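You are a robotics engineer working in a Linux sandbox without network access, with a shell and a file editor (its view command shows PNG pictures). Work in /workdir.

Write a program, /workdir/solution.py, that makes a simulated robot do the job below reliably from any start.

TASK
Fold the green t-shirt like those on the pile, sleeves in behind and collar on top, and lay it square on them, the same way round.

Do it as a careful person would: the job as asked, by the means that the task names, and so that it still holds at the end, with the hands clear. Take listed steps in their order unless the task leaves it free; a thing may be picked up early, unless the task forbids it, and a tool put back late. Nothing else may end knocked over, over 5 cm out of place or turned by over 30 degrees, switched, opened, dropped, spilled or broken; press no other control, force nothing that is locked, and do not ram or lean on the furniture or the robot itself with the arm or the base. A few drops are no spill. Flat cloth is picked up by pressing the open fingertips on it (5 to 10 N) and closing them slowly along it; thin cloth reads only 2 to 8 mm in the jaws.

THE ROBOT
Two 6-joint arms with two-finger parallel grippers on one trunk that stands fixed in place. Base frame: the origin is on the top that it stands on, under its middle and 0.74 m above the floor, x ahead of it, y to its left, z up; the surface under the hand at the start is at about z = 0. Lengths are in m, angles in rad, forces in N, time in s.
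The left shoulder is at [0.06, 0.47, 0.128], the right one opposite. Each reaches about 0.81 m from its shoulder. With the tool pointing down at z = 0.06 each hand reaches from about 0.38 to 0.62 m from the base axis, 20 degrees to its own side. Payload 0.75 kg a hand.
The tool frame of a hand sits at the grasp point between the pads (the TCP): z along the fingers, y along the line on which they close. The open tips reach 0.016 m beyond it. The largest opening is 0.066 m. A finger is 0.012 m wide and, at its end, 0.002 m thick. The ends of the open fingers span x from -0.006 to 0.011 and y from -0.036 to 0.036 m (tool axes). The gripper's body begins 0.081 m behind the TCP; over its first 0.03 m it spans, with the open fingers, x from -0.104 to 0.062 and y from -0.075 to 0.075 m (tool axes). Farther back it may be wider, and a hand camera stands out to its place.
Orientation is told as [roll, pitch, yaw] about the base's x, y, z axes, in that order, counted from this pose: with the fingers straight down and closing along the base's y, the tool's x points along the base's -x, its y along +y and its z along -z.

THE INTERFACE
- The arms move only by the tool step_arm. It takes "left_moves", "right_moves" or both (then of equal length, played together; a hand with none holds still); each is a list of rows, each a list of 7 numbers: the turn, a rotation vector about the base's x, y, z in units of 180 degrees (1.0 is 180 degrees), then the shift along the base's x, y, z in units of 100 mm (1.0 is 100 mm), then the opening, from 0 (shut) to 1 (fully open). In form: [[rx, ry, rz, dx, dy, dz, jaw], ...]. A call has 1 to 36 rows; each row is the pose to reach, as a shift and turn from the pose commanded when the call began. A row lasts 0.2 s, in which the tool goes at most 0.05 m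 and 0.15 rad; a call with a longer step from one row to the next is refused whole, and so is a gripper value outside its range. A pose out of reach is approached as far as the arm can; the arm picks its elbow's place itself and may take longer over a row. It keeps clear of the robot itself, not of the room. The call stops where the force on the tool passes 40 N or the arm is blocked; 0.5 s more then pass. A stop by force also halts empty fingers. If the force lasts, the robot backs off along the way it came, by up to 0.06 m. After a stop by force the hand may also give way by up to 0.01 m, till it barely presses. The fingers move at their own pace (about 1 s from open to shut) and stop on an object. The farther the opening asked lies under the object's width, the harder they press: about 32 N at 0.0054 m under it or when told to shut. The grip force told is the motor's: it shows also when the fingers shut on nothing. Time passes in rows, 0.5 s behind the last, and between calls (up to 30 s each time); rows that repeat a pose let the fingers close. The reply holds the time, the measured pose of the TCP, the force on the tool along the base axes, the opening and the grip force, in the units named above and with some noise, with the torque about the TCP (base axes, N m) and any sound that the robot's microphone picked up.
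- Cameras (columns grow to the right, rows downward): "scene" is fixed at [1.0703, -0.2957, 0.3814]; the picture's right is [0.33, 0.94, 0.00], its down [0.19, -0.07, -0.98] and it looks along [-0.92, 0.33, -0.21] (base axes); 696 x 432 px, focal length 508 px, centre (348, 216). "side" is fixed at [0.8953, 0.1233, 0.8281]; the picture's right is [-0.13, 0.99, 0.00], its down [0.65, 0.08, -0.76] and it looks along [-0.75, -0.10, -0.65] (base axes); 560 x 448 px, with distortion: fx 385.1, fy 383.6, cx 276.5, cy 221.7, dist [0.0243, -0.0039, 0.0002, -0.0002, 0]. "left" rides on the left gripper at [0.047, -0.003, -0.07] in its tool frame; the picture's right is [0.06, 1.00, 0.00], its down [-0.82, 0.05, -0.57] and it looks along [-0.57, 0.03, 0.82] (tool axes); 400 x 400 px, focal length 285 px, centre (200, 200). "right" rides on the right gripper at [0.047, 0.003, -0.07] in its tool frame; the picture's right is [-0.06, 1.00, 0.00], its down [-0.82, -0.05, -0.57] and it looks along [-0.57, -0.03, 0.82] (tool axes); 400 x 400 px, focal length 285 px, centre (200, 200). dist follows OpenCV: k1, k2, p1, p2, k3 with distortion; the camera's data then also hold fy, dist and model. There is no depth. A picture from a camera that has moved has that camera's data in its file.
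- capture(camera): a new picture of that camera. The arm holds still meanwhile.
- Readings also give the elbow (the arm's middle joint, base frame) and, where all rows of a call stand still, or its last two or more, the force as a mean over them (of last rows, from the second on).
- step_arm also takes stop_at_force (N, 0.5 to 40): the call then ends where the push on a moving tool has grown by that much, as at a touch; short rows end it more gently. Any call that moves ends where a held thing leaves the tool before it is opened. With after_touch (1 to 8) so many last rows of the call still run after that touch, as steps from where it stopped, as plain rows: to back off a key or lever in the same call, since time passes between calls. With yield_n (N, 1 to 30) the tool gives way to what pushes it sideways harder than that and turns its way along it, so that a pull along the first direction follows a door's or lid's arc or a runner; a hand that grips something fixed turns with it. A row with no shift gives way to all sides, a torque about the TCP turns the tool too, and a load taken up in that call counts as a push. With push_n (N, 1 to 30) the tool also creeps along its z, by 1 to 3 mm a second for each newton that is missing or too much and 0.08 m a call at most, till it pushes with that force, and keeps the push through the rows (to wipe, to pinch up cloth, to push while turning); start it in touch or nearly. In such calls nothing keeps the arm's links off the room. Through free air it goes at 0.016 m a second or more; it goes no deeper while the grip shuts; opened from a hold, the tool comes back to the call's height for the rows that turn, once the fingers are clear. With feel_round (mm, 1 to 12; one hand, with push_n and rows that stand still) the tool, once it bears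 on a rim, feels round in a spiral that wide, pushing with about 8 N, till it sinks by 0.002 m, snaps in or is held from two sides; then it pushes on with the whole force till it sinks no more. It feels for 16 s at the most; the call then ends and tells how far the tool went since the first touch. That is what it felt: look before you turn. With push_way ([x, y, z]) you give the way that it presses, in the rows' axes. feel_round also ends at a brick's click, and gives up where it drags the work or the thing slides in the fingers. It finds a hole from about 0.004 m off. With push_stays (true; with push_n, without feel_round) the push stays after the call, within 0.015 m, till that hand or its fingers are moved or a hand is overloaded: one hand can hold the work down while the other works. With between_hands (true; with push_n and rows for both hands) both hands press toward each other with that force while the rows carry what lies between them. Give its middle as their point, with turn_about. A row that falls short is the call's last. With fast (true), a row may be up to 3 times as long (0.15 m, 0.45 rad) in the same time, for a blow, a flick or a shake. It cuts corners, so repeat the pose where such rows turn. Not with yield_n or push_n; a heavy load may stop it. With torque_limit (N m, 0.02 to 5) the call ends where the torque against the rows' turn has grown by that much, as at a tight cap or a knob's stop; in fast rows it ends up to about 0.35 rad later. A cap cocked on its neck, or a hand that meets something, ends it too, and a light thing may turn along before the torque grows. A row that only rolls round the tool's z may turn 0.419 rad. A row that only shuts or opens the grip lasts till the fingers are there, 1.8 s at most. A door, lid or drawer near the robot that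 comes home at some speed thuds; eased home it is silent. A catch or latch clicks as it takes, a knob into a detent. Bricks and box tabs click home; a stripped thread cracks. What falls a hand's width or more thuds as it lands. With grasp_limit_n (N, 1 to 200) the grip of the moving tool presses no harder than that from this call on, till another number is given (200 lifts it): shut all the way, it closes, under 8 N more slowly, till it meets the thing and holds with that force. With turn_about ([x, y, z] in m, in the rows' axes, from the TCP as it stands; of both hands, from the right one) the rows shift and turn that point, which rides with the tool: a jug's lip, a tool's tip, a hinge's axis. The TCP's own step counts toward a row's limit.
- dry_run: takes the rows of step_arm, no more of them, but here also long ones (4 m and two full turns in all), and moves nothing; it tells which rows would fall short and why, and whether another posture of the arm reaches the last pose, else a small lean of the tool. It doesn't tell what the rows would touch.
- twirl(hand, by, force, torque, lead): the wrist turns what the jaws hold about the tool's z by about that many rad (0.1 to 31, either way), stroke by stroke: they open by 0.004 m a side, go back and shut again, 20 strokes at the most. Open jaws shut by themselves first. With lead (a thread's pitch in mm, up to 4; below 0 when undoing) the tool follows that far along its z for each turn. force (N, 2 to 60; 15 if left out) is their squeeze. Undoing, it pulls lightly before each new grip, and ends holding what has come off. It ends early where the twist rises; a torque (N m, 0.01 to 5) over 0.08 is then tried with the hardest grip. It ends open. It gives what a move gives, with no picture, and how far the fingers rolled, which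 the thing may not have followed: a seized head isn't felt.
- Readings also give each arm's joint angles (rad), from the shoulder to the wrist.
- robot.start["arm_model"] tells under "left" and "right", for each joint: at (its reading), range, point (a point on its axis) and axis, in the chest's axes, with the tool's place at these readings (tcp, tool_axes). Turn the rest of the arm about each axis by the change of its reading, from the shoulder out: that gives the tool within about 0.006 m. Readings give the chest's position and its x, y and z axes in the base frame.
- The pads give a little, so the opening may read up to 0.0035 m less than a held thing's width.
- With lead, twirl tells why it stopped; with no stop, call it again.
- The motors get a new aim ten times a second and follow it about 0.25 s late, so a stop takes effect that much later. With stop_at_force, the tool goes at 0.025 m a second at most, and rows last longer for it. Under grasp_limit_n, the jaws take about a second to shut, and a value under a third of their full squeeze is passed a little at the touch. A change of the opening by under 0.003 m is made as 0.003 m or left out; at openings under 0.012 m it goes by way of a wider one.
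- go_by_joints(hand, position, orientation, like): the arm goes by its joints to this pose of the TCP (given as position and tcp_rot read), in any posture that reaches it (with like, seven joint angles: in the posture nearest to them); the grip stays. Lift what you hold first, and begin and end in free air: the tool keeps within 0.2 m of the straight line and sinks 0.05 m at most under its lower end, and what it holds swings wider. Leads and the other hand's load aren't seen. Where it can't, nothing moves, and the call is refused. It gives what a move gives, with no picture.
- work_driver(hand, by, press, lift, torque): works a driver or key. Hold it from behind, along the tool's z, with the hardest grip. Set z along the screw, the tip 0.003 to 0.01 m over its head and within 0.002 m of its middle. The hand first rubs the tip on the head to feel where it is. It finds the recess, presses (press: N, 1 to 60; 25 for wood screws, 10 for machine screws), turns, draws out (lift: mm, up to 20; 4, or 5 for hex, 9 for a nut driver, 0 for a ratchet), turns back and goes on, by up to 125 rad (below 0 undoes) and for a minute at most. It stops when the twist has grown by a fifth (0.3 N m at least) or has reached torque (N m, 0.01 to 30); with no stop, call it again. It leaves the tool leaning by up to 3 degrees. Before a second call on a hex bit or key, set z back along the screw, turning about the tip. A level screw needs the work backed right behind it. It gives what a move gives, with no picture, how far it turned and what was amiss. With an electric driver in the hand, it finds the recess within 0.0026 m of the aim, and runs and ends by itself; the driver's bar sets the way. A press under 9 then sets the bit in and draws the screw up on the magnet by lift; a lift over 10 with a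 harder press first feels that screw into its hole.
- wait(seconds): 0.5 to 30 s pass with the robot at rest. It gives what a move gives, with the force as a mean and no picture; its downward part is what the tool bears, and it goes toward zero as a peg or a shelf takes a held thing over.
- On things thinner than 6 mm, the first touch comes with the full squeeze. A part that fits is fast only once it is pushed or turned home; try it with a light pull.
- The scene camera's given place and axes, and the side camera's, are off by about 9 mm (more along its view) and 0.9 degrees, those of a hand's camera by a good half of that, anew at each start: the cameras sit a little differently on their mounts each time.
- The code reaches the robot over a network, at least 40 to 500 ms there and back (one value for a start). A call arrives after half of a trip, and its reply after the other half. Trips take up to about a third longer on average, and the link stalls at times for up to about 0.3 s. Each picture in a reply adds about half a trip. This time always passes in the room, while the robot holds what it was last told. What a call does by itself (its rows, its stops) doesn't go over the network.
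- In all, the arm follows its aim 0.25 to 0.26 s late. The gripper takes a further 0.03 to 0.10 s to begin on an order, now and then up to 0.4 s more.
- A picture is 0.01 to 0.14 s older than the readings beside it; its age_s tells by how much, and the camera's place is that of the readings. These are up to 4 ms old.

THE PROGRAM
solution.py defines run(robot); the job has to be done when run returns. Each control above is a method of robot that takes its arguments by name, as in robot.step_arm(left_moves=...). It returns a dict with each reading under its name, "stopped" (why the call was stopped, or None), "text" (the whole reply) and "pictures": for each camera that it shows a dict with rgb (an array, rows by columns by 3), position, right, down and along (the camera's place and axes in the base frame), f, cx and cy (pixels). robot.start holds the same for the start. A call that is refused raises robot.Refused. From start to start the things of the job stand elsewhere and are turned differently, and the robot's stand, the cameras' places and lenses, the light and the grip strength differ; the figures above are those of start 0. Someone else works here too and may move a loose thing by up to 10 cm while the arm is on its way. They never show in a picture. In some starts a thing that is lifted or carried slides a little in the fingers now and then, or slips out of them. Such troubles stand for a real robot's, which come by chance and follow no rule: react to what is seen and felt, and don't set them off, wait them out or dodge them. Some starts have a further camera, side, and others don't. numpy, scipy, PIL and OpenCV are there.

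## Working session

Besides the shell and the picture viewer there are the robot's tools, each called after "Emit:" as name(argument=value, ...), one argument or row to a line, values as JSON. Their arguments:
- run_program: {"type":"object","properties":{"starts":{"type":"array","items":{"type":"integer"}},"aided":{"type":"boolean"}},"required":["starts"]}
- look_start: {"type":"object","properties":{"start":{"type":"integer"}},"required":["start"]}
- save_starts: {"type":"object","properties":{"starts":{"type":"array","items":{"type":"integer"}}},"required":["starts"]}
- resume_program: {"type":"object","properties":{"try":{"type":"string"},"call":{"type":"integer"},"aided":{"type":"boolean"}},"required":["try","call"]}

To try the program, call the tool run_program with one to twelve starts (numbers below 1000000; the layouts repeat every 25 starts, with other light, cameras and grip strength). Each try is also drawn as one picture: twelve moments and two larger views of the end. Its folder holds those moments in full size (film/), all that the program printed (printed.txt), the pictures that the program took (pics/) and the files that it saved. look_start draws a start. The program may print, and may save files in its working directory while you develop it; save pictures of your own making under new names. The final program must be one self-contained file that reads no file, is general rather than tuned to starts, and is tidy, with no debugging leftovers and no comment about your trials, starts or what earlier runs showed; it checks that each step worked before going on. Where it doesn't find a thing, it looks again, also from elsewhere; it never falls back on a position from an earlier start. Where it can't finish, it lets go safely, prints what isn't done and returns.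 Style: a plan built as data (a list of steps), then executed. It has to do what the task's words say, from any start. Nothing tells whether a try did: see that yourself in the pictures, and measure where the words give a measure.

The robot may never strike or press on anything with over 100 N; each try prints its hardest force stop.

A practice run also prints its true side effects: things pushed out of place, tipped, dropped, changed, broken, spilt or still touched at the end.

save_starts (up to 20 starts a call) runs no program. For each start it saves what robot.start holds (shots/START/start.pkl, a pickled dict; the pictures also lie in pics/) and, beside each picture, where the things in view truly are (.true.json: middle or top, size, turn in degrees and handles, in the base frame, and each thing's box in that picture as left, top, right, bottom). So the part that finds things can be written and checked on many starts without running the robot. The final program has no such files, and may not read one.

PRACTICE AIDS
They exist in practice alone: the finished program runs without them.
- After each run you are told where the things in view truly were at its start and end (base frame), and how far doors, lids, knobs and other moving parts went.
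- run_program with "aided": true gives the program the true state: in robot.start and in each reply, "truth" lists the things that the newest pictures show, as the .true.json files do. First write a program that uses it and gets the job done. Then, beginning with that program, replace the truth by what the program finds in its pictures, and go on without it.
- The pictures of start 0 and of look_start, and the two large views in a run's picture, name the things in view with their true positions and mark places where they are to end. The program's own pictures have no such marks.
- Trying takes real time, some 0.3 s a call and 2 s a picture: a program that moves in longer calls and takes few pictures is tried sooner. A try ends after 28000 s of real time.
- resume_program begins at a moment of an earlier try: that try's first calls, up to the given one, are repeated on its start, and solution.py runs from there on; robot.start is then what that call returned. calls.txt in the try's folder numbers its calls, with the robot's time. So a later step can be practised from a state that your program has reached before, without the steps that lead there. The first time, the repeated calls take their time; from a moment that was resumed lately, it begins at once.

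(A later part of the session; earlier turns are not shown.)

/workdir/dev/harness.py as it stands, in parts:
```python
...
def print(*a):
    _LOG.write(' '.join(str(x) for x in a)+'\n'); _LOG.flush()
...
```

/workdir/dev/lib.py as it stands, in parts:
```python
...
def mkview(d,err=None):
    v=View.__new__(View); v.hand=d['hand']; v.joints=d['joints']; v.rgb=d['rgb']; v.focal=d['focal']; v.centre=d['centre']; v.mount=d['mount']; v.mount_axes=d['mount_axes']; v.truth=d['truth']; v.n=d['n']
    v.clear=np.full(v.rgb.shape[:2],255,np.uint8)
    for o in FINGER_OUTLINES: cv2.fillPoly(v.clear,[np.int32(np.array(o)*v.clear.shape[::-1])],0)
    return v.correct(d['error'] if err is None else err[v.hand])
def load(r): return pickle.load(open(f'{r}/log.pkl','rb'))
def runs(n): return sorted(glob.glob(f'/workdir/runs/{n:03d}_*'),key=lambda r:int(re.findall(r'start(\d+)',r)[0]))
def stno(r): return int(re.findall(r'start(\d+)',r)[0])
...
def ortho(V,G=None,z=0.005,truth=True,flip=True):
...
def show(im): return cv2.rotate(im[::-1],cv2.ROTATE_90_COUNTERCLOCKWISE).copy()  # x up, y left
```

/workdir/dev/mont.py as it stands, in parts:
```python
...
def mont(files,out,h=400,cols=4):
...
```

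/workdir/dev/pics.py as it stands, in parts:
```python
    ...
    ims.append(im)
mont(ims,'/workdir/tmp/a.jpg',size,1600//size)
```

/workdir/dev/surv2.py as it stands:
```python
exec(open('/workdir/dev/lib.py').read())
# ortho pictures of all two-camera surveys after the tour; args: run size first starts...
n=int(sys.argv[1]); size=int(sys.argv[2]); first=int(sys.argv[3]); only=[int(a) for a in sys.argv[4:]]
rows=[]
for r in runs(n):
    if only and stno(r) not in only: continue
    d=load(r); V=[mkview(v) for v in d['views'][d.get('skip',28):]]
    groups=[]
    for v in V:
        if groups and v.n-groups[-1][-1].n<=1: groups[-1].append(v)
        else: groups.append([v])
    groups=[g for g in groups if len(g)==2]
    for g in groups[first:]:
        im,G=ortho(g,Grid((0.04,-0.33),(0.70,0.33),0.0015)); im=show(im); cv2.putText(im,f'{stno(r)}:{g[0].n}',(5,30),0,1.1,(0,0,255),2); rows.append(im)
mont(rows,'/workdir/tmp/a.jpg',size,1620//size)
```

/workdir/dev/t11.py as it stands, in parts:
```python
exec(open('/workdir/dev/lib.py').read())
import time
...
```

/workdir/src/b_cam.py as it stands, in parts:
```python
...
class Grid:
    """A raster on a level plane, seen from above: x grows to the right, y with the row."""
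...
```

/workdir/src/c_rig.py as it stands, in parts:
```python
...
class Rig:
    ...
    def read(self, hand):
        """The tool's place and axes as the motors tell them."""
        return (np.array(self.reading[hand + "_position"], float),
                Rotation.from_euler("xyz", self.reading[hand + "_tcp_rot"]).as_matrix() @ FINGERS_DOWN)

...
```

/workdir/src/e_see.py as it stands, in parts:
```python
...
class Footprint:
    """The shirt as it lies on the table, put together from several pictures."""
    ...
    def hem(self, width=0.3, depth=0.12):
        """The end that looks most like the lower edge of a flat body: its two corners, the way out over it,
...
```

View /workdir/tmp/b.jpg

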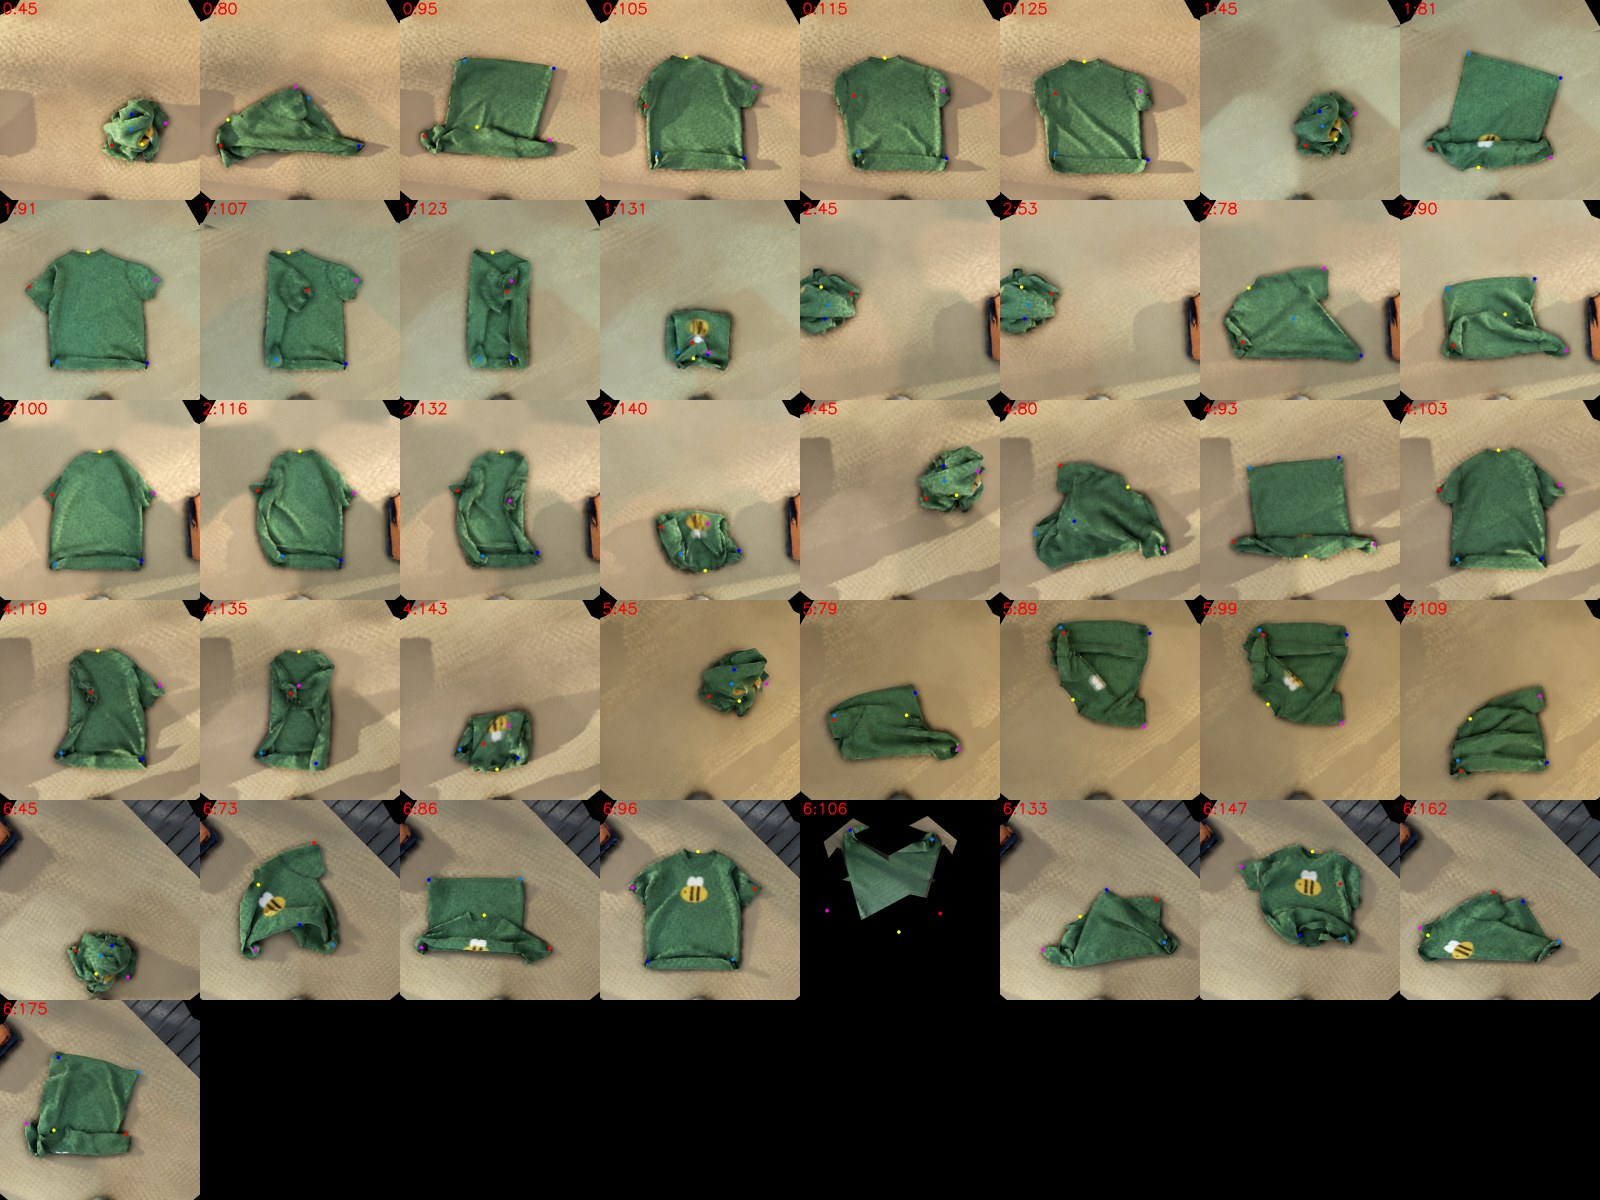

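View /workdir/runs/015_start1/film.png

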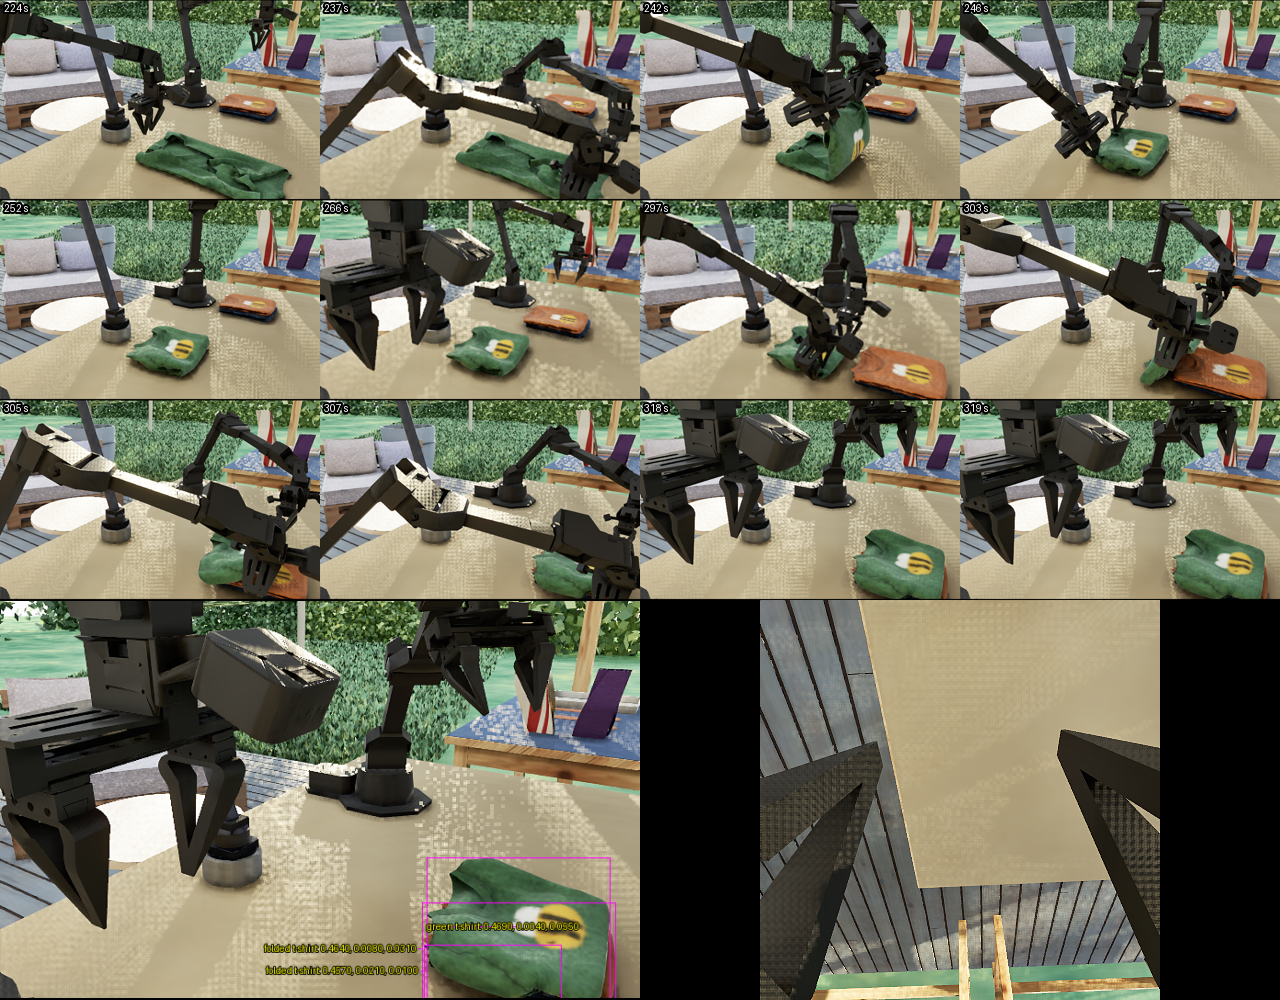

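```bash
cd /workdir; cat > dev/t12.py <<'E'
exec(open('/workdir/dev/lib.py').read())
rows=[]; keep=[]
for n in (6,7,8):
  for r in runs(n):
    try: d=load(r)
    except Exception as e: continue
    V=[mkview(v) for v in d['views'][28:]]
    groups=[]
    for v in V:
        if groups and v.n-groups[-1][-1].n<=1: groups[-1].append(v)
        else: groups.append([v])
    for g in groups:
        if len(g)!=2: continue
        f=Footprint(g)
        if f.area<0.1: continue
        c,out,mis=f.hem()
        if mis>0.15 or np.ptp(f.outline@out)<0.37: continue
        im,G=ortho(g,Grid((0.08,-0.29),(0.66,0.29),0.0015)); im=show(im); cv2.putText(im,f'{n}/{stno(r)}:{g[0].n} {f.area:.3f}',(5,25),0,0.8,(0,0,255),2); rows.append(im)
        keep.append((n,stno(r),g[0].n))
print(keep)
mont(rows,'/workdir/tmp/a.jpg',320,5)
E
python dev/t12.py
```

```text
[(7, 13, 75), (8, 0, 105), (8, 0, 115), (8, 0, 125), (8, 1, 81), (8, 1, 91), (8, 2, 100), (8, 4, 103), (8, 6, 96), (8, 7, 99), (8, 7, 115), (8, 9, 93), (8, 11, 104), (8, 13, 130), (8, 15, 80), (8, 15, 90), (8, 22, 188)]
```

View /workdir/tmp/a.jpg

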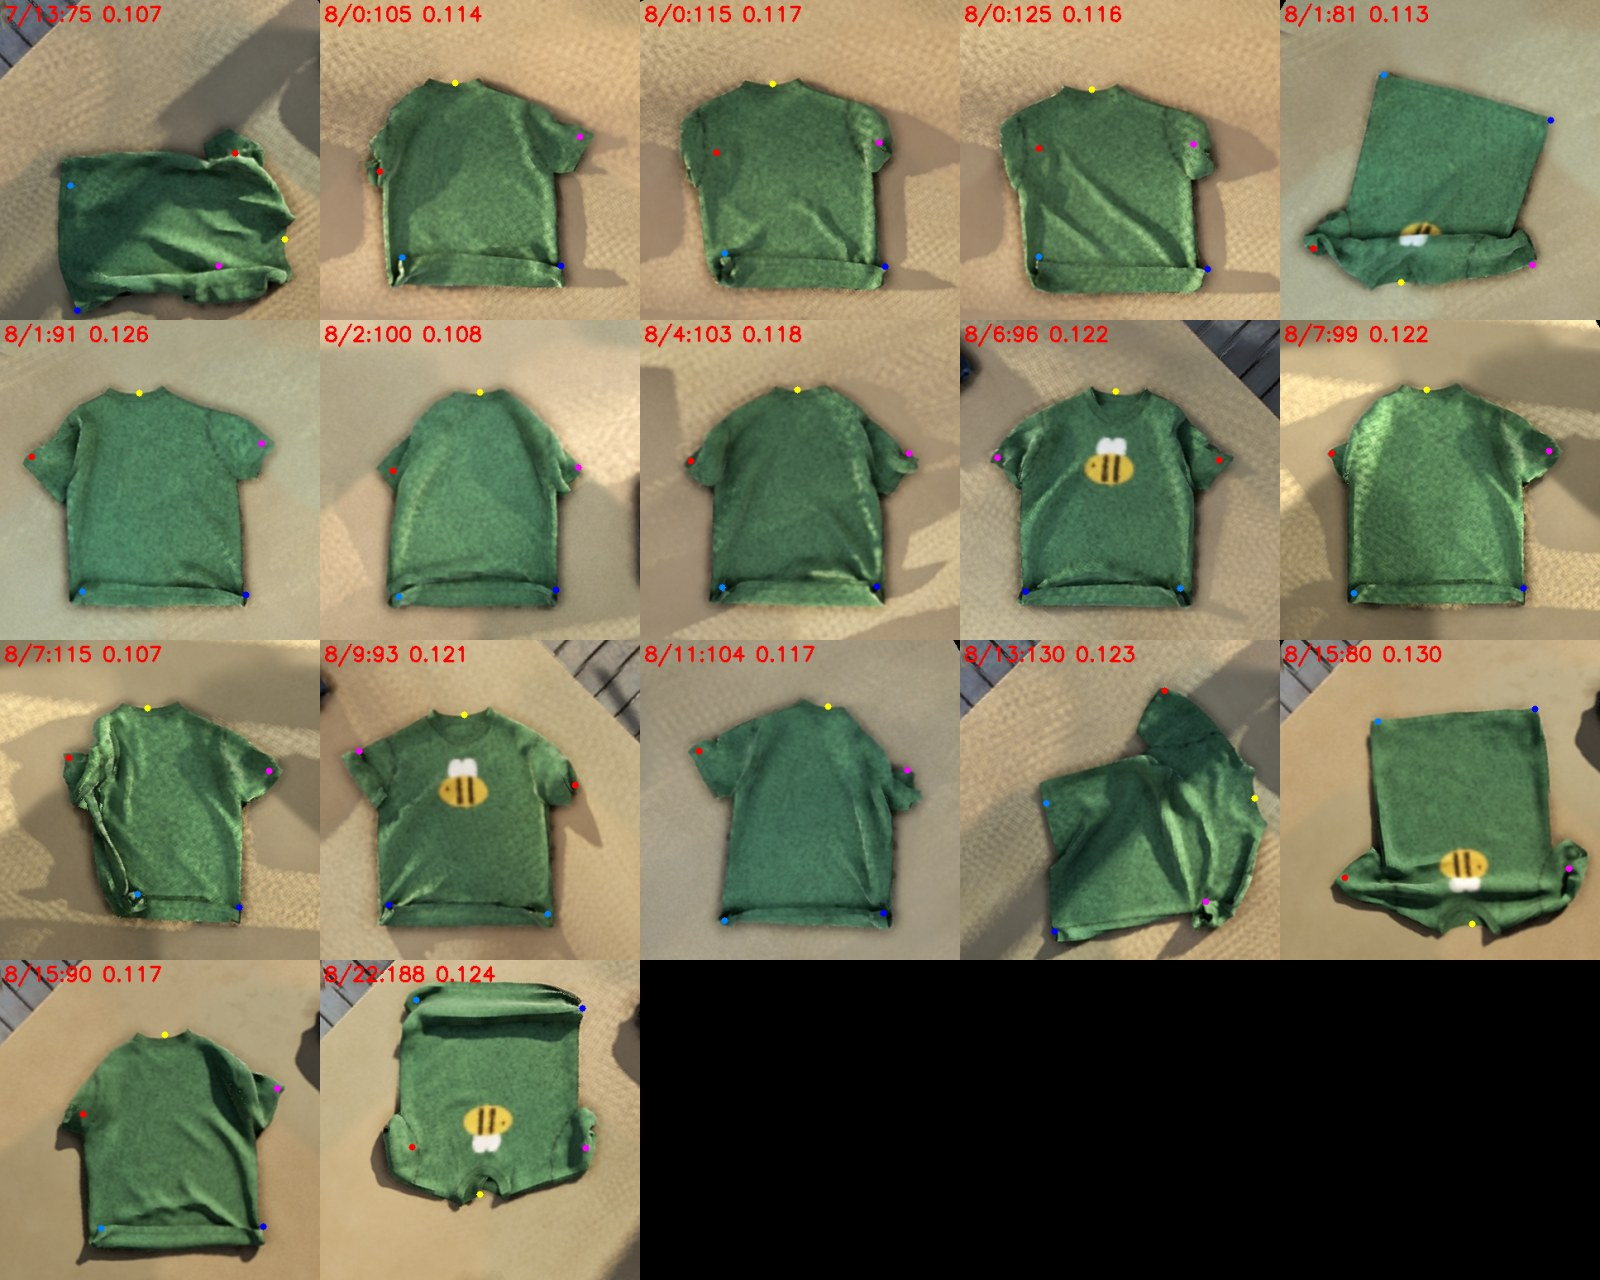

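```bash
cd /workdir; grep -n -A22 "#97 " runs/008_start6/log.txt | cut -c1-270; grep -h "ENDED" runs/008_*/log.txt | cut -c1-150 | sort | uniq -c | sort -rn | head -20; for s in 0 1 2 4 5 6 7 9 11 13 15 22; do echo "== $s"; grep -E "^ROUND|HEMLAY" runs/008_start$s/log.txt | awk '{printf "%s ", ($1=="ROUND"? "R" $2 ":a" substr($4,1,5) ",m" substr($6,1,4) ",l" substr($8,1,4) ",b" substr($10,1,6) : "HL" $3)}'; echo; done
```

```text
      2       ENDED stopped in row 3 (left hand): the force on the tool passed its limit at 40 N (the readings are from after the stop); the commanded pose is
      1       ENDED stopped in row 5 (right hand): the force on the tool passed its limit at 40 N (the readings are from after the stop); the commanded pose i
      1       ENDED stopped in row 5 (left hand): the force on the tool passed its limit at 40 N (the readings are from after the stop); the commanded pose is
      1       ENDED stopped in row 4 (left hand): the force on the tool passed its limit at 43 N (the readings are from after the stop); the commanded pose is
      1       ENDED stopped in row 32 (left hand): the held thing left the tool; the commanded pose is now the measured one None
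      1       ENDED stopped in row 3 (right hand): the force on the tool passed its limit at 47 N (the readings are from after the stop); the commanded pose i
      1       ENDED right hand out of reach, approached as far as the arm can row 5 (row 5: the arm is stretched; short by 0.008 m and 0.105 rad)
      1       ENDED right hand out of reach, approached as far as the arm can row 11 (row 11: joint 5 at its end (1 is at the shoulder); short by 0.008 m and 
      1       ENDED left hand out of reach, approached as far as the arm can row 6 (row 6: the arm is stretched; short by 0.049 m and 0.209 rad)
      1       ENDED left hand out of reach, approached as far as the arm can row 5 (row 5: the arm is stretched; short by 0.01 m and 0.122 rad)
      1       ENDED left hand out of reach, approached as far as the arm can row 2 (row 2: the arm is stretched; short by 0.01 m and 0.017 rad)
== 0
R0:a0.029,m0.38,l0.19,b0.0011 R1:a0.067,m0.13,l0.30,b0.0 R2:a0.103,m0.06,l0.32,b0.0 HLFalse R3:a0.113,m0.05,l0.37,b0.0 HLFalse R4:a0.116,m0.06,l0.37,b0.0 HLFalse R5:a0.115,m0.05,l0.37,b0.0 
== 1
R0:a0.029,m0.38,l0.19,b0.0011 R1:a0.112,m0.05,l0.38,b0.0009 HLFalse R2:a0.125,m0.05,l0.39,b0.0 
== 2
R0:a0.032,m0.34,l0.19,b9.6e-0 R1:a0.032,m0.36,l0.20,b9.2e-0 R2:a0.092,m0.16,l0.32,b0.0 R3:a0.079,m0.06,l0.27,b0.0 HLFalse R4:a0.107,m0.01,l0.39,b0.0 
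== 4
R0:a0.032,m0.32,l0.19,b0.0002 R1:a0.098,m0.23,l0.36,b0.0 R2:a0.101,m0.03,l0.32,b6.4e-0 HLFalse R3:a0.117,m0.04,l0.39,b0.0 
== 5
R0:a0.031,m0.33,l0.19,b3.2e-0 R1:a0.069,m0.06,l0.28,b0.0 HLTrue R2:a0.088,m0.07,l0.34,b0.0001 HLTrue R3:a0.088,m0.08,l0.32,b0.0009 HLFalse R4:a0.066,m0.08,l0.28,b0.0 
== 6
R0:a0.029,m0.39,l0.19,b0.0003 R1:a0.080,m0.19,l0.36,b0.0025 R2:a0.081,m0.04,l0.28,b0.0001 HLFalse R3:a0.122,m0.04,l0.39,b0.0036 HLTrue R4:a0.053,m0.21,l0.30,b0.0 R5:a0.066,m0.17,l0.32,b0.0 R6:a0.093,m0.13,l0.40,b0.0034 R7:a0.071,m0.18,l0.37,b0.0025 R8:a0.091,m0.08,l0.35,b0.0 HLTrue 
== 7
R0:a0.032,m0.34,l0.19,b0.0002 R1:a0.111,m0.06,l0.33,b0.0 HLFalse R2:a0.122,m0.07,l0.40,b0.0 
== 9
R0:a0.028,m0.40,l0.19,b0.0010 R1:a0.109,m0.04,l0.36,b0.0 HLFalse R2:a0.121,m0.05,l0.39,b0.0035 HLTrue R3:a0.057,m0.16,l0.33,b0.0 R4:a0.085,m0.20,l0.25,b0.0 R5:a0.084,m0.28,l0.30,b0.0 R6:a0.060,m0.16,l0.20,b0.0 R7:a0.086,m0.05,l0.30,b0.0 HLTrue R8:a0.007,m0.89,l0.12,b4e-06 
== 11
R0:a0.031,m0.34,l0.19,b0.0001 R1:a0.102,m0.21,l0.35,b0.0 R2:a0.089,m0.04,l0.28,b0.0 HLFalse R3:a0.117,m0.02,l0.40,b0.0 
== 13
R0:a0.029,m0.36,l0.19,b0.0008 R1:a0.068,m0.19,l0.38,b0.0 R2:a0.080,m0.12,l0.38,b0.0 R3:a0.044,m0.31,l0.27,b0.0 R4:a0.072,m0.10,l0.29,b0.0018 HLFalse R5:a0.123,m0.07,l0.39,b0.0 
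== 15
R0:a0.030,m0.35,l0.19,b0.0 R1:a0.129,m0.04,l0.40,b0.0030 HLFalse R2:a0.117,m0.04,l0.39,b0.0 
== 22
R0:a0.029,m0.36,l0.19,b0.0007 R1:a0.069,m0.14,l0.30,b0.0 R2:a0.053,m0.19,l0.26,b0.0 R3:a0.040,m0.33,l0.26,b0.0001 R4:a0.064,m0.10,l0.25,b0.0 HLTrue R5:a0.015,m0.68,l0.14,b0.0 R6:a0.056,m0.29,l0.35,b0.0 R7:a0.086,m0.08,l0.26,b0.0 HLTrue R8:a0.123,m0.07,l0.40,b0.0031 HLFalse 
```

```bash
cd /workdir; python dev/surv2.py 8 180 0 7 9 11 13 15 22; grep -h "^pull" runs/008_start{0,1,4,9}/log.txt | cut -c1-100 | head -70
```

```text
pull 0.31764736292451573 0.7000000000000001 0.306334678948785 [0.004, 0.0035]
pull 0.34264736292451575 -1.55 0.3338262528177944 [0.004, 0.0035]
pull 0.3676473629245158 4.05 0.3547128683197839 [0.004, 0.0035]
pull 0.3926473629245158 2.75 0.3808194959746961 [0.004, 0.0035]
pull 0.4176473629245158 2.9 0.40529559139912325 [0.004, 0.0035]
pull 0.44264736292451584 1.8 0.4303417955733721 [0.004, 0.0036]
pull 0.46764736292451586 1.4 0.45758165412855234 [0.004, 0.0036]
pull 0.4926473629245159 3.25 0.4773521277887518 [0.004, 0.0035]
pull 0.5176473629245159 4.65 0.49986495530809155 [0.004, 0.0037]
pull 0.3294783899227015 1.25 0.32152556225580997 [0.0037, 0.003]
pull 0.35447838992270153 0.7500000000000001 0.34769099186153396 [0.0037, 0.003]
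pull 0.37947838992270155 1.75 0.36674853536561486 [0.0036, 0.003]
pull 0.4044783899227016 3.25 0.39124218033157226 [0.0036, 0.003]
pull 0.4294783899227016 3.0 0.4087776940035201 [0.0036, 0.003]
pull 0.4544783899227016 8.85 0.422020860686137 [0.0036, 0.003]
pull -2.5 0.28141321317753304
pull -1.3 0.27404873765439064
pull -2.8 0.27661351126042943
pull 0.25251771766189995 4.15 0.23698456925353065 [0.0036, 0.0043]
pull 0.2775177176619 1.1 0.26357148091529975 [0.0036, 0.0043]
pull 0.3025177176619 1.45 0.28609705471547653 [0.0036, 0.0043]
pull 0.3275177176619 2.0 0.31349087882060767 [0.0036, 0.0043]
pull 0.35251771766190004 3.3 0.3368672179709628 [0.0036, 0.0043]
pull 0.37751771766190007 1.25 0.3634301724237788 [0.0036, 0.0043]
pull 0.4025177176619001 3.3 0.3867541153407498 [0.0036, 0.0043]
pull 0.4275177176619001 3.55 0.4062628531093824 [0.0036, 0.0043]
pull 0.45251771766190013 4.25 0.42380950340221135 [0.0036, 0.0047]
pull 0.47751771766190015 6.9 0.438885742684302 [0.0038, 0.0047]
pull -2.75 0.2837046418373469
pull 0.2907341488319932 -0.7 0.2792854445307533 [0.0038, 0.0025]
pull 0.31573414883199324 2.85 0.3004895318143973 [0.0038, 0.0025]
pull 0.34073414883199327 3.65 0.3249548380182649 [0.0038, 0.0025]
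pull 0.3657341488319933 -0.2 0.3541292089517457 [0.0038, 0.0025]
pull 0.3907341488319933 3.25 0.375039738012289 [0.0038, 0.0025]
pull 0.41573414883199333 2.25 0.3999297238736864 [0.0038, 0.0026]
pull 0.44073414883199336 3.0500000000000003 0.4221356673277875 [0.0038, 0.0026]
pull 0.4657341488319934 3.95 0.4393550699580075 [0.0038, 0.0027]
pull 0.4907341488319934 6.9 0.45445016893238344 [0.0038, 0.0029]
pull 0.4244374100065695 -1.45 0.42174294186109096 [0.0035, 0.003]
pull 0.4494374100065695 2.8 0.4377847690832765 [0.0035, 0.003]
pull 0.4744374100065695 2.9 0.4575840998536644 [0.0035, 0.0029]
pull 0.49943741000656955 5.199999999999999 0.4749895460831757 [0.0036, 0.0029]
pull -2.0 0.28636749256479105
pull 0.242793194602252 0.5499999999999999 0.22959655470639329 [0.0035, 0.003]
pull 0.267793194602252 2.0 0.2544592162315271 [0.0035, 0.003]
pull 0.292793194602252 0.6499999999999999 0.2823427759468038 [0.0035, 0.003]
pull 0.317793194602252 0.7 0.3058401073462707 [0.0035, 0.003]
pull 0.34279319460225205 2.65 0.3270110906171239 [0.0035, 0.003]
pull 0.36779319460225207 3.2 0.3545922708722399 [0.0035, 0.0032]
pull 0.3927931946022521 0.65 0.3812651934156573 [0.0035, 0.0032]
pull 0.4177931946022521 2.5999999999999996 0.40532594211927836 [0.0035, 0.0032]
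pull 0.44279319460225214 2.55 0.428623682360191 [0.0035, 0.0032]
pull 0.46779319460225216 2.35 0.4522859482171947 [0.0035, 0.0032]
pull 0.4927931946022522 3.75 0.4726038374692894 [0.0035, 0.0032]
pull 0.5177931946022521 7.6 0.4865806359494907 [0.0035, 0.0032]
pull -2.6500000000000004 0.27485057499196947
pull -0.35000000000000003 0.2651750318929918
pull 0.2815949437184247 -3.0 0.2772611554608169 [0.0041, 0.0024]
pull 0.3065949437184247 -1.25 0.29875414913399767 [0.0041, 0.0024]
pull 0.33159494371842474 1.95 0.3198784589416812 [0.0041, 0.0024]
pull 0.35659494371842476 2.75 0.3460261676797945 [0.0041, 0.0024]
pull 0.3815949437184248 2.0 0.3714259504952254 [0.0041, 0.0024]
pull 0.4065949437184248 1.85 0.39574124074122335 [0.0041, 0.0024]
pull 0.43159494371842483 3.3499999999999996 0.4214898392973698 [0.0041, 0.0024]
pull 0.45659494371842485 3.55 0.4457946997863848 [0.0041, 0.0024]
pull 0.4815949437184249 2.75 0.4690286135621617 [0.0041, 0.0024]
pull 0.5065949437184248 3.55 0.48928728573146996 [0.0041, 0.0024]
pull 0.5315949437184249 6.0 0.5064632702197407 [0.0041, 0.0024]
pull 0.3476435644386727 -1.3 0.3432287806578957 [0.0022, 0.0032]
pull 0.37264356443867275 2.5 0.36104726838011725 [0.0022, 0.0032]
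```

View /workdir/tmp/a.jpg

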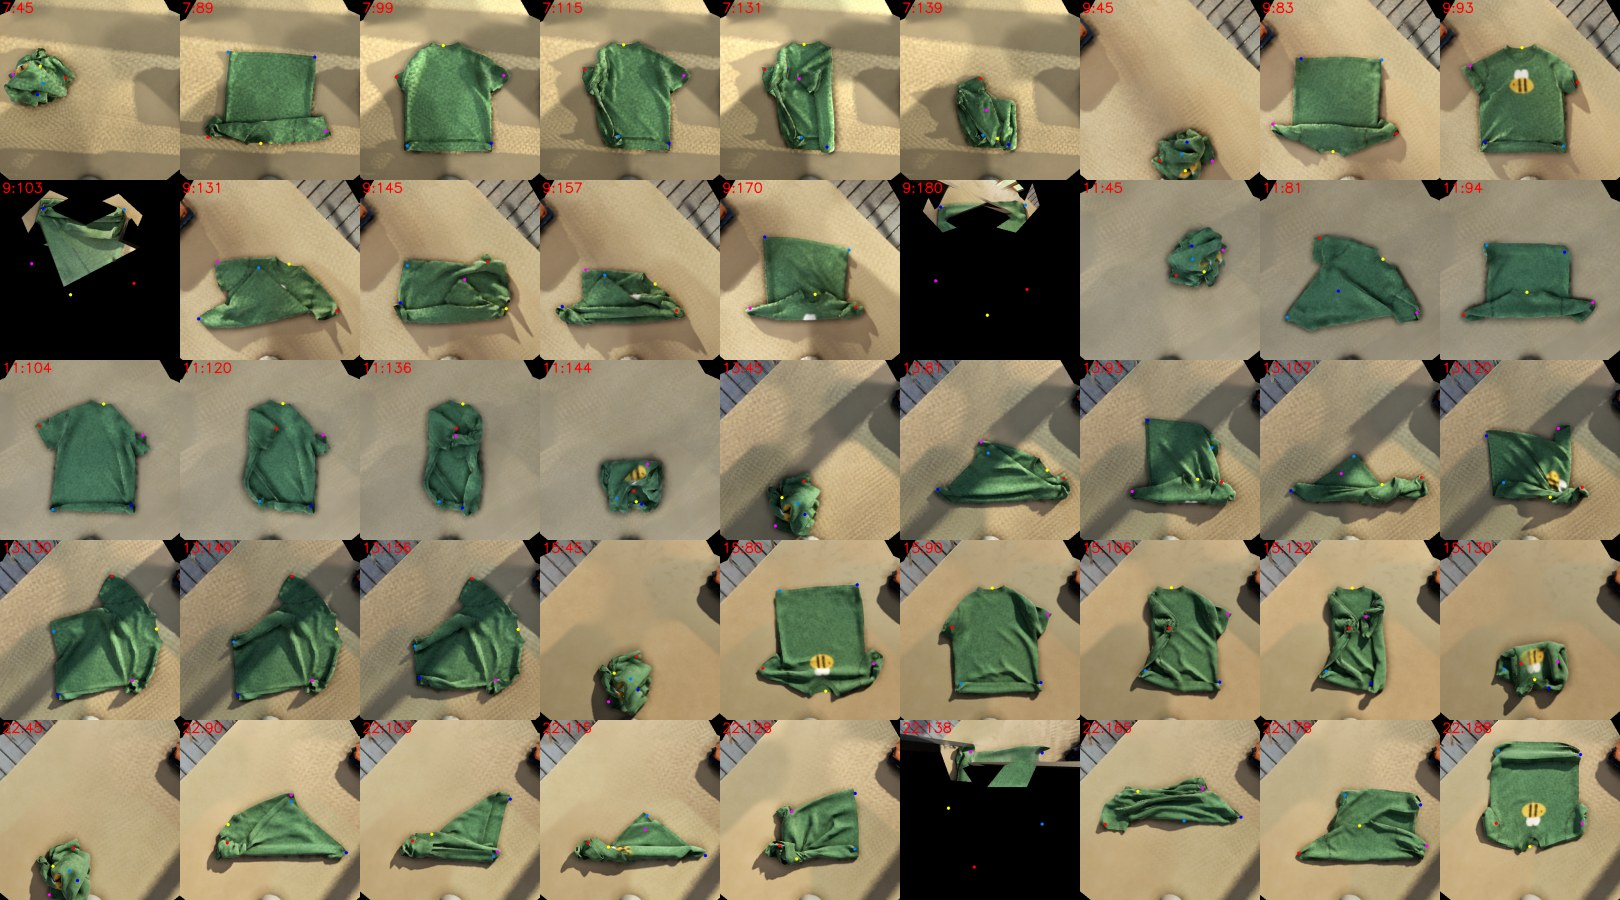

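```bash
cd /workdir; grep -h -B5 -A1 "ENDED" runs/008_*/log.txt | grep -v TEXT | sed 's/: the force on the tool passed its limit at/ FORCE/; s/(the readings are from after the stop); the commanded pose is now the measured one//' | cut -c1-260 | head -90; grep -h "ENDED.*stretched" -B4 -A1 runs/016_*/log.txt | grep -v TEXT| cut -c1-220 | head -40
```

```text
       off(mm) l [-5.  5. -7.] aim [ 0.59   0.108  0.03   0.231 -0.158 -0.805  0.   ] r [-4. -7. -4.] aim [ 0.59  -0.168  0.03   0.104  0.059  0.773  0.   ]
  #136 [1772s t=285.6] step_arm rows=1 {} stop=None | l [0.5895, 0.1082, 0.0209] F[7.3, -3.6, 5.5] gap 0.0397 | r [0.584, -0.186, 0.0237] F[-7.4, -4.7, -0.5] gap 0.0403
       off(mm) l [ 3. 10. -8.] aim [ 0.59   0.108  0.03   0.231 -0.158 -0.805  0.04 ] r [-2. -6. -4.] aim [ 0.59  -0.168  0.03   0.104  0.059  0.773  0.04 ]
  #137 [1781s t=287.2] step_arm rows=12 {'fast': True} stop=stopped in row 5 (left hand) FORCE 40 N  | l [0.5478, 0.1122, 0.0721] F[-3.5, 2.7, -1.6] gap 0.0477 | r [0.555, -0.1893, 0.1715] F[-4.8, -3.7, -3.1] gap 0.0508
      ENDED stopped in row 5 (left hand) FORCE 40 N  None
       off(mm) l [ 209.  -42. -414.] aim [ 0.343  0.163  0.487  0.527 -0.528 -3.714  0.066] r [ 216.  -14. -311.] aim [ 0.343 -0.163  0.487  0.527  0.528  3.714  0.066]
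--
       off(mm) l [ -0. -16.  -6.] aim [ 0.38   0.236  0.5    0.541 -0.396 -2.749  0.   ] r [3. 7. 0.] aim [ 0.38  -0.296  0.5    0.518  0.282 -0.429  0.   ]
pull 0.5318376269911679 6.25 0.5082894368103629 [0.0038, 0.0029]
  #162 [2051s t=337.8] step_arm rows=33 {'fast': True} stop=None | l [0.3803, 0.2112, 0.4171] F[-3.1, 0.1, -5.2] gap 0.0038 | r [0.3874, -0.2888, 0.4247] F[0.1, 3.2, -1.5] gap 0.0029
      ENDED right hand out of reach, approached as far as the arm can row 11 (row 11: joint 5 at its end (1 is at the shoulder); short by 0.008 m and 0.07 rad)
       off(mm) l [160.  -6. 383.] aim [ 0.22   0.222  0.035  0.     0.    -2.749  0.   ] r [171.   3. 393.] aim [ 0.22  -0.282  0.035  0.     0.    -0.429  0.   ]
--
       off(mm) l [-4.  4. -5.] aim [ 0.59   0.168  0.03   0.104 -0.059 -2.359  0.   ] r [-9. -1. -5.] aim [ 0.59  -0.108  0.03   0.231  0.158  2.348  0.   ]
  #104 [1154s t=195.2] step_arm rows=1 {} stop=None | l [0.593, 0.166, 0.0234] F[6.4, -4.4, 6.0] gap 0.04 | r [0.5895, -0.1, 0.0303] F[2.4, 2.9, 6.5] gap 0.0397
       off(mm) l [-3.  3. -7.] aim [ 0.59   0.168  0.03   0.104 -0.059 -2.359  0.04 ] r [-5.  2. -2.] aim [ 0.59  -0.108  0.03   0.231  0.158  2.348  0.04 ]
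  #105 [1164s t=196.4] step_arm rows=8 {'fast': True} stop=stopped in row 4 (left hand) FORCE 43 N  | l [0.5571, 0.1737, 0.0286] F[25.5, -15.0, -10.9] gap 0.0484 | r [0.5553, -0.1144, 0.0326] F[10.5, 7.8, -5.7] gap 0.0528
      ENDED stopped in row 4 (left hand) FORCE 43 N  None
       off(mm) l [ 209.   15. -459.] aim [ 0.343  0.163  0.487  0.527 -0.528 -3.714  0.066] r [ 209.   43. -457.] aim [ 0.343 -0.163  0.487  0.527  0.528  3.714  0.066]
   TRUTH [[0.601, 0.164, 0.024], [0.571, -0.106, 0.017], [0.326, -0.133, 0.023], [0.335, 0.241, 0.008]] [0.264, 0.003, 0.002] 0.74 0.039
ROUND 4 area 0.053076 misfit 0.21199999999999997 len 0.3048736640241197 bee 0.0 last hem
pinch right [ 0.567 -0.109] 0.13999999999999999
  #108 [1175s t=198.0] step_arm rows=11 {'fast': True} stop=None | l [0.5695, 0.1713, 0.257] F[-2.4, 1.8, -0.3] gap 0.0655
      ENDED left hand out of reach, approached as far as the arm can row 2 (row 2: the arm is stretched; short by 0.01 m and 0.017 rad)
       off(mm) l [ 234. -265.  -25.] aim [0.33  0.44  0.28  0.    0.    0.    0.066]
  #109 [1177s t=199.6] step_arm rows=8 {'fast': True} stop=None | r [0.5772, -0.105, 0.1453] F[-3.3, -2.8, -0.1] gap 0.0499
      ENDED right hand out of reach, approached as far as the arm can row 5 (row 5: the arm is stretched; short by 0.008 m and 0.105 rad)
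       off(mm) r [ 8.  0. 97.] aim [ 0.566 -0.112  0.046  0.11   0.167  0.99   0.05 ]
--
       off(mm) l [  0. -20.  -9.] aim [ 0.38   0.225  0.5    0.548 -0.42  -0.761  0.   ] r [ -4.  23. -13.] aim [ 0.38  -0.165  0.5    0.572  0.545  2.749  0.   ]
pull 0.3893488837244277 10.95 0.34611706589141955 [0.0043, 0.0064]
  #144 [1645s t=274.5] step_arm rows=33 {'fast': True} stop=stopped in row 32 (left hand): the held thing left the tool; the commanded pose is now the measured one | l [0.2537, 0.1985, 0.0679] F[1.1, -0.2, -0.7] gap 0.0 | r [0.2477, -0.1349, 0.0669] F[-0.1, 0.
      ENDED stopped in row 32 (left hand): the held thing left the tool; the commanded pose is now the measured one None
       off(mm) l [31.  4. 33.] aim [ 0.22   0.201  0.035  0.     0.    -0.761  0.   ] r [29. -3. 32.] aim [ 0.22  -0.141  0.035  0.     0.     2.749  0.   ]
--
       off(mm) l [-6.  3. -7.] aim [ 0.59   0.168  0.03   0.104 -0.059 -2.335  0.   ] r [-6. -5. -6.] aim [ 0.59  -0.108  0.03   0.231  0.158  2.373  0.   ]
  #101 [854s t=176.3] step_arm rows=1 {} stop=None | l [0.5887, 0.1626, 0.0218] F[3.7, -2.2, 3.7] gap 0.0394 | r [0.5864, -0.1183, 0.0218] F[1.3, 1.8, 1.7] gap 0.04
       off(mm) l [ -4.   3. -10.] aim [ 0.59   0.168  0.03   0.104 -0.059 -2.335  0.04 ] r [-4. -4. -8.] aim [ 0.59  -0.108  0.03   0.231  0.158  2.373  0.04 ]
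  #102 [866s t=177.5] step_arm rows=8 {'fast': True} stop=stopped in row 3 (right hand) FORCE 47 N  | l [0.5657, 0.1643, 0.0475] F[3.2, -1.7, -1.7] gap 0.0483 | r [0.5666, -0.1256, 0.0359] F[-1.8, -1.5, 1.0] gap 0.0486
      ENDED stopped in row 3 (right hand) FORCE 47 N  None
       off(mm) l [ 220.    9. -442.] aim [ 0.343  0.163  0.487  0.527 -0.528 -3.714  0.066] r [ 223.   44. -451.] aim [ 0.343 -0.163  0.487  0.527  0.528  3.714  0.066]
   TRUTH [[0.596, 0.171, 0.031], [0.592, -0.125, 0.002], [0.321, -0.162, 0.005], [0.393, 0.214, 0.001]] [0.279, 0.071, 0.002] 0.75 0.031
ROUND 3 area 0.057636 misfit 0.16622222222222227 len 0.3315557827550854 bee 0.0 last hem
pinch left [0.614 0.165] 0.175
  #105 [874s t=179.5] step_arm rows=11 {'fast': True} stop=stopped in row 5 (right hand) FORCE 40 N  | r [0.5654, -0.1348, 0.1274] F[-5.1, -2.3, -2.3] gap 0.0656
      ENDED stopped in row 5 (right hand) FORCE 40 N  None
       off(mm) r [ 235.  312. -152.] aim [ 0.33  -0.44   0.28   0.     0.     0.     0.066]
  #106 [876s t=181.2] step_arm rows=8 {'fast': True} stop=None | l [0.6181, 0.1628, 0.1464] F[-3.0, 1.0, -0.2] gap 0.05
      ENDED left hand out of reach, approached as far as the arm can row 5 (row 5: the arm is stretched; short by 0.01 m and 0.122 rad)
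       off(mm) l [ 4.  3. 98.] aim [ 0.611  0.168  0.046  0.144 -0.205 -0.958  0.05 ]
--
  #178 [1818s t=339.9] step_arm rows=1 {} stop=None | l [0.5906, 0.166, 0.0264] F[-6.8, 4.0, 0.9] gap 0.04 | r [0.5887, -0.1174, 0.0218] F[2.8, 2.0, 1.2] gap 0.04
       off(mm) l [-2.  6. -5.] aim [ 0.59   0.168  0.03   0.104 -0.059 -0.784  0.04 ] r [-2. -3. -8.] aim [ 0.59  -0.108  0.03   0.231  0.158  0.799  0.04 ]
  #179 [1824s t=341.1] step_arm rows=12 {'fast': True} stop=stopped in row 3 (left hand) FORCE 40 N  | l [0.5788, 0.1697, 0.0363] F[-2.4, 1.2, 0.2] gap 0.0456 | r [0.5797, -0.1192, 0.0562] F[-3.4, -2.0, 0.1] gap 0.0456
      ENDED stopped in row 3 (left hand) FORCE 40 N  None
       off(mm) l [ 233.   14. -453.] aim [ 0.343  0.163  0.487  0.527 -0.528 -3.714  0.066] r [ 236.   50. -431.] aim [ 0.343 -0.163  0.487  0.527  0.528  3.714  0.066]
   TRUTH [[0.6, 0.181, 0.002], [0.608, -0.13, 0.002], [0.298, -0.136, 0.002], [0.33, 0.199, 0.001]] [0.205, 0.01, 0.002] 0.89 0.037
ROUND 8 area 0.007436 misfit 0.8968888888888888 len 0.1260967141138423 bee 4e-06 last hem
pinch right [ 0.611 -0.04 ] 0.69
  #182 [1831s t=342.8] step_arm rows=6 {'fast': True} stop=stopped in row 3 (left hand) FORCE 40 N  | l [0.5823, 0.1775, 0.0599] F[6.2, -3.9, 0.0] gap 0.0656
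      ENDED stopped in row 3 (left hand) FORCE 40 N  None
       off(mm) l [ 249. -255. -222.] aim [0.33  0.44  0.28  0.    0.    0.    0.066]
--
       off(mm) r [  3.  -8. -13.] aim [ 0.52 -0.2   0.18  0.    0.    0.07  0.  ]
   TRUTH [[0.511, -0.214, 0.002], [0.492, -0.197, 0.095], [0.366, -0.057, 0.009], [0.371, 0.003, 0.005]] [0.335, -0.167, 0.002] 0.28 0.166
  #188 [1922s t=363.6] step_arm rows=8 {'fast': True} stop=None | l [0.4005, 0.0844, 0.3147] F[-2.5, 1.8, -2.0] gap 0.0656
      ENDED left hand out of reach, approached as far as the arm can row 6 (row 6: the arm is stretched; short by 0.049 m and 0.209 rad)
       off(mm) l [ 70.  18. -58.] aim [ 0.331  0.074  0.37  -0.468 -0.675  0.632  0.066]
       off(mm) r [  6.  -3. -11.] aim [ 0.542 -0.062  0.17   0.043  0.757  1.519  0.066]
  #68 [144s t=122.7] step_arm rows=10 {'fast': True} stop=None | r [0.398, 0.0963, 0.409] F[-1.4, -2.8, -1.3] gap 0.066
      ENDED right hand out of reach, approached as far as the arm can row 9 (row 9: the arm is stretched; short by 0.004 m and 0.035 rad)
       off(mm) r [ 5. -1.  6.] aim [0.399 0.091 0.397 0.73  0.866 3.938 0.066]
--
       off(mm) r [  8.  -3. -11.] aim [ 0.532 -0.062  0.17  -0.001  0.741  1.573  0.066]
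  #88 [195s t=170.3] step_arm rows=13 {'fast': True} stop=None | r [0.3999, 0.0943, 0.3958] F[-1.2, -1.3, -0.8] gap 0.066
      ENDED right hand out of reach, approached as far as the arm can row 12 (row 12: the arm is stretched; short by 0.021 m and 0.209 rad)
       off(mm) r [ 13. -10.  -8.] aim [ 0.391  0.098  0.398  0.477  1.021 -1.966  0.066]
--
       off(mm) r [ 9. -4. -8.] aim [ 0.506 -0.021  0.17  -0.011  0.734  1.578  0.066]
  #94 [214s t=184.4] step_arm rows=13 {'fast': True} stop=None | r [0.3959, 0.097, 0.398] F[-1.2, -2.0, -1.4] gap 0.066
      ENDED right hand out of reach, approached as far as the arm can row 12 (row 12: the arm is stretched; short by 0.016 m and 0.175 rad)
       off(mm) r [10. -8. -6.] aim [ 0.39   0.099  0.398  0.476  1.021 -1.966  0.066]
--
       off(mm) r [  9.  -5. -15.] aim [0.475 0.057 0.17  0.225 0.709 1.267 0.066]
  #112 [273s t=223.2] step_arm rows=11 {'fast': True} stop=None | r [0.4052, 0.1005, 0.4083] F[-1.8, -2.4, -0.6] gap 0.066
      ENDED right hand out of reach, approached as far as the arm can row 10 (row 10: the arm is stretched; short by 0.006 m and 0.052 rad)
       off(mm) r [7. 0. 2.] aim [0.404 0.094 0.401 0.772 0.914 3.925 0.066]
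--
       off(mm) r [  3.  -1. -12.] aim [0.467 0.013 0.17  0.263 0.672 1.202 0.066]
  #118 [286s t=235.9] step_arm rows=11 {'fast': True} stop=None | r [0.4142, 0.0983, 0.4055] F[-0.5, -2.1, -0.1] gap 0.066
      ENDED right hand out of reach, approached as far as the arm can row 10 (row 10: the arm is stretched; short by 0.007 m and 0.052 rad)
       off(mm) r [ 2.  2. -1.] aim [0.417 0.09  0.401 0.776 0.912 3.93  0.066]
```

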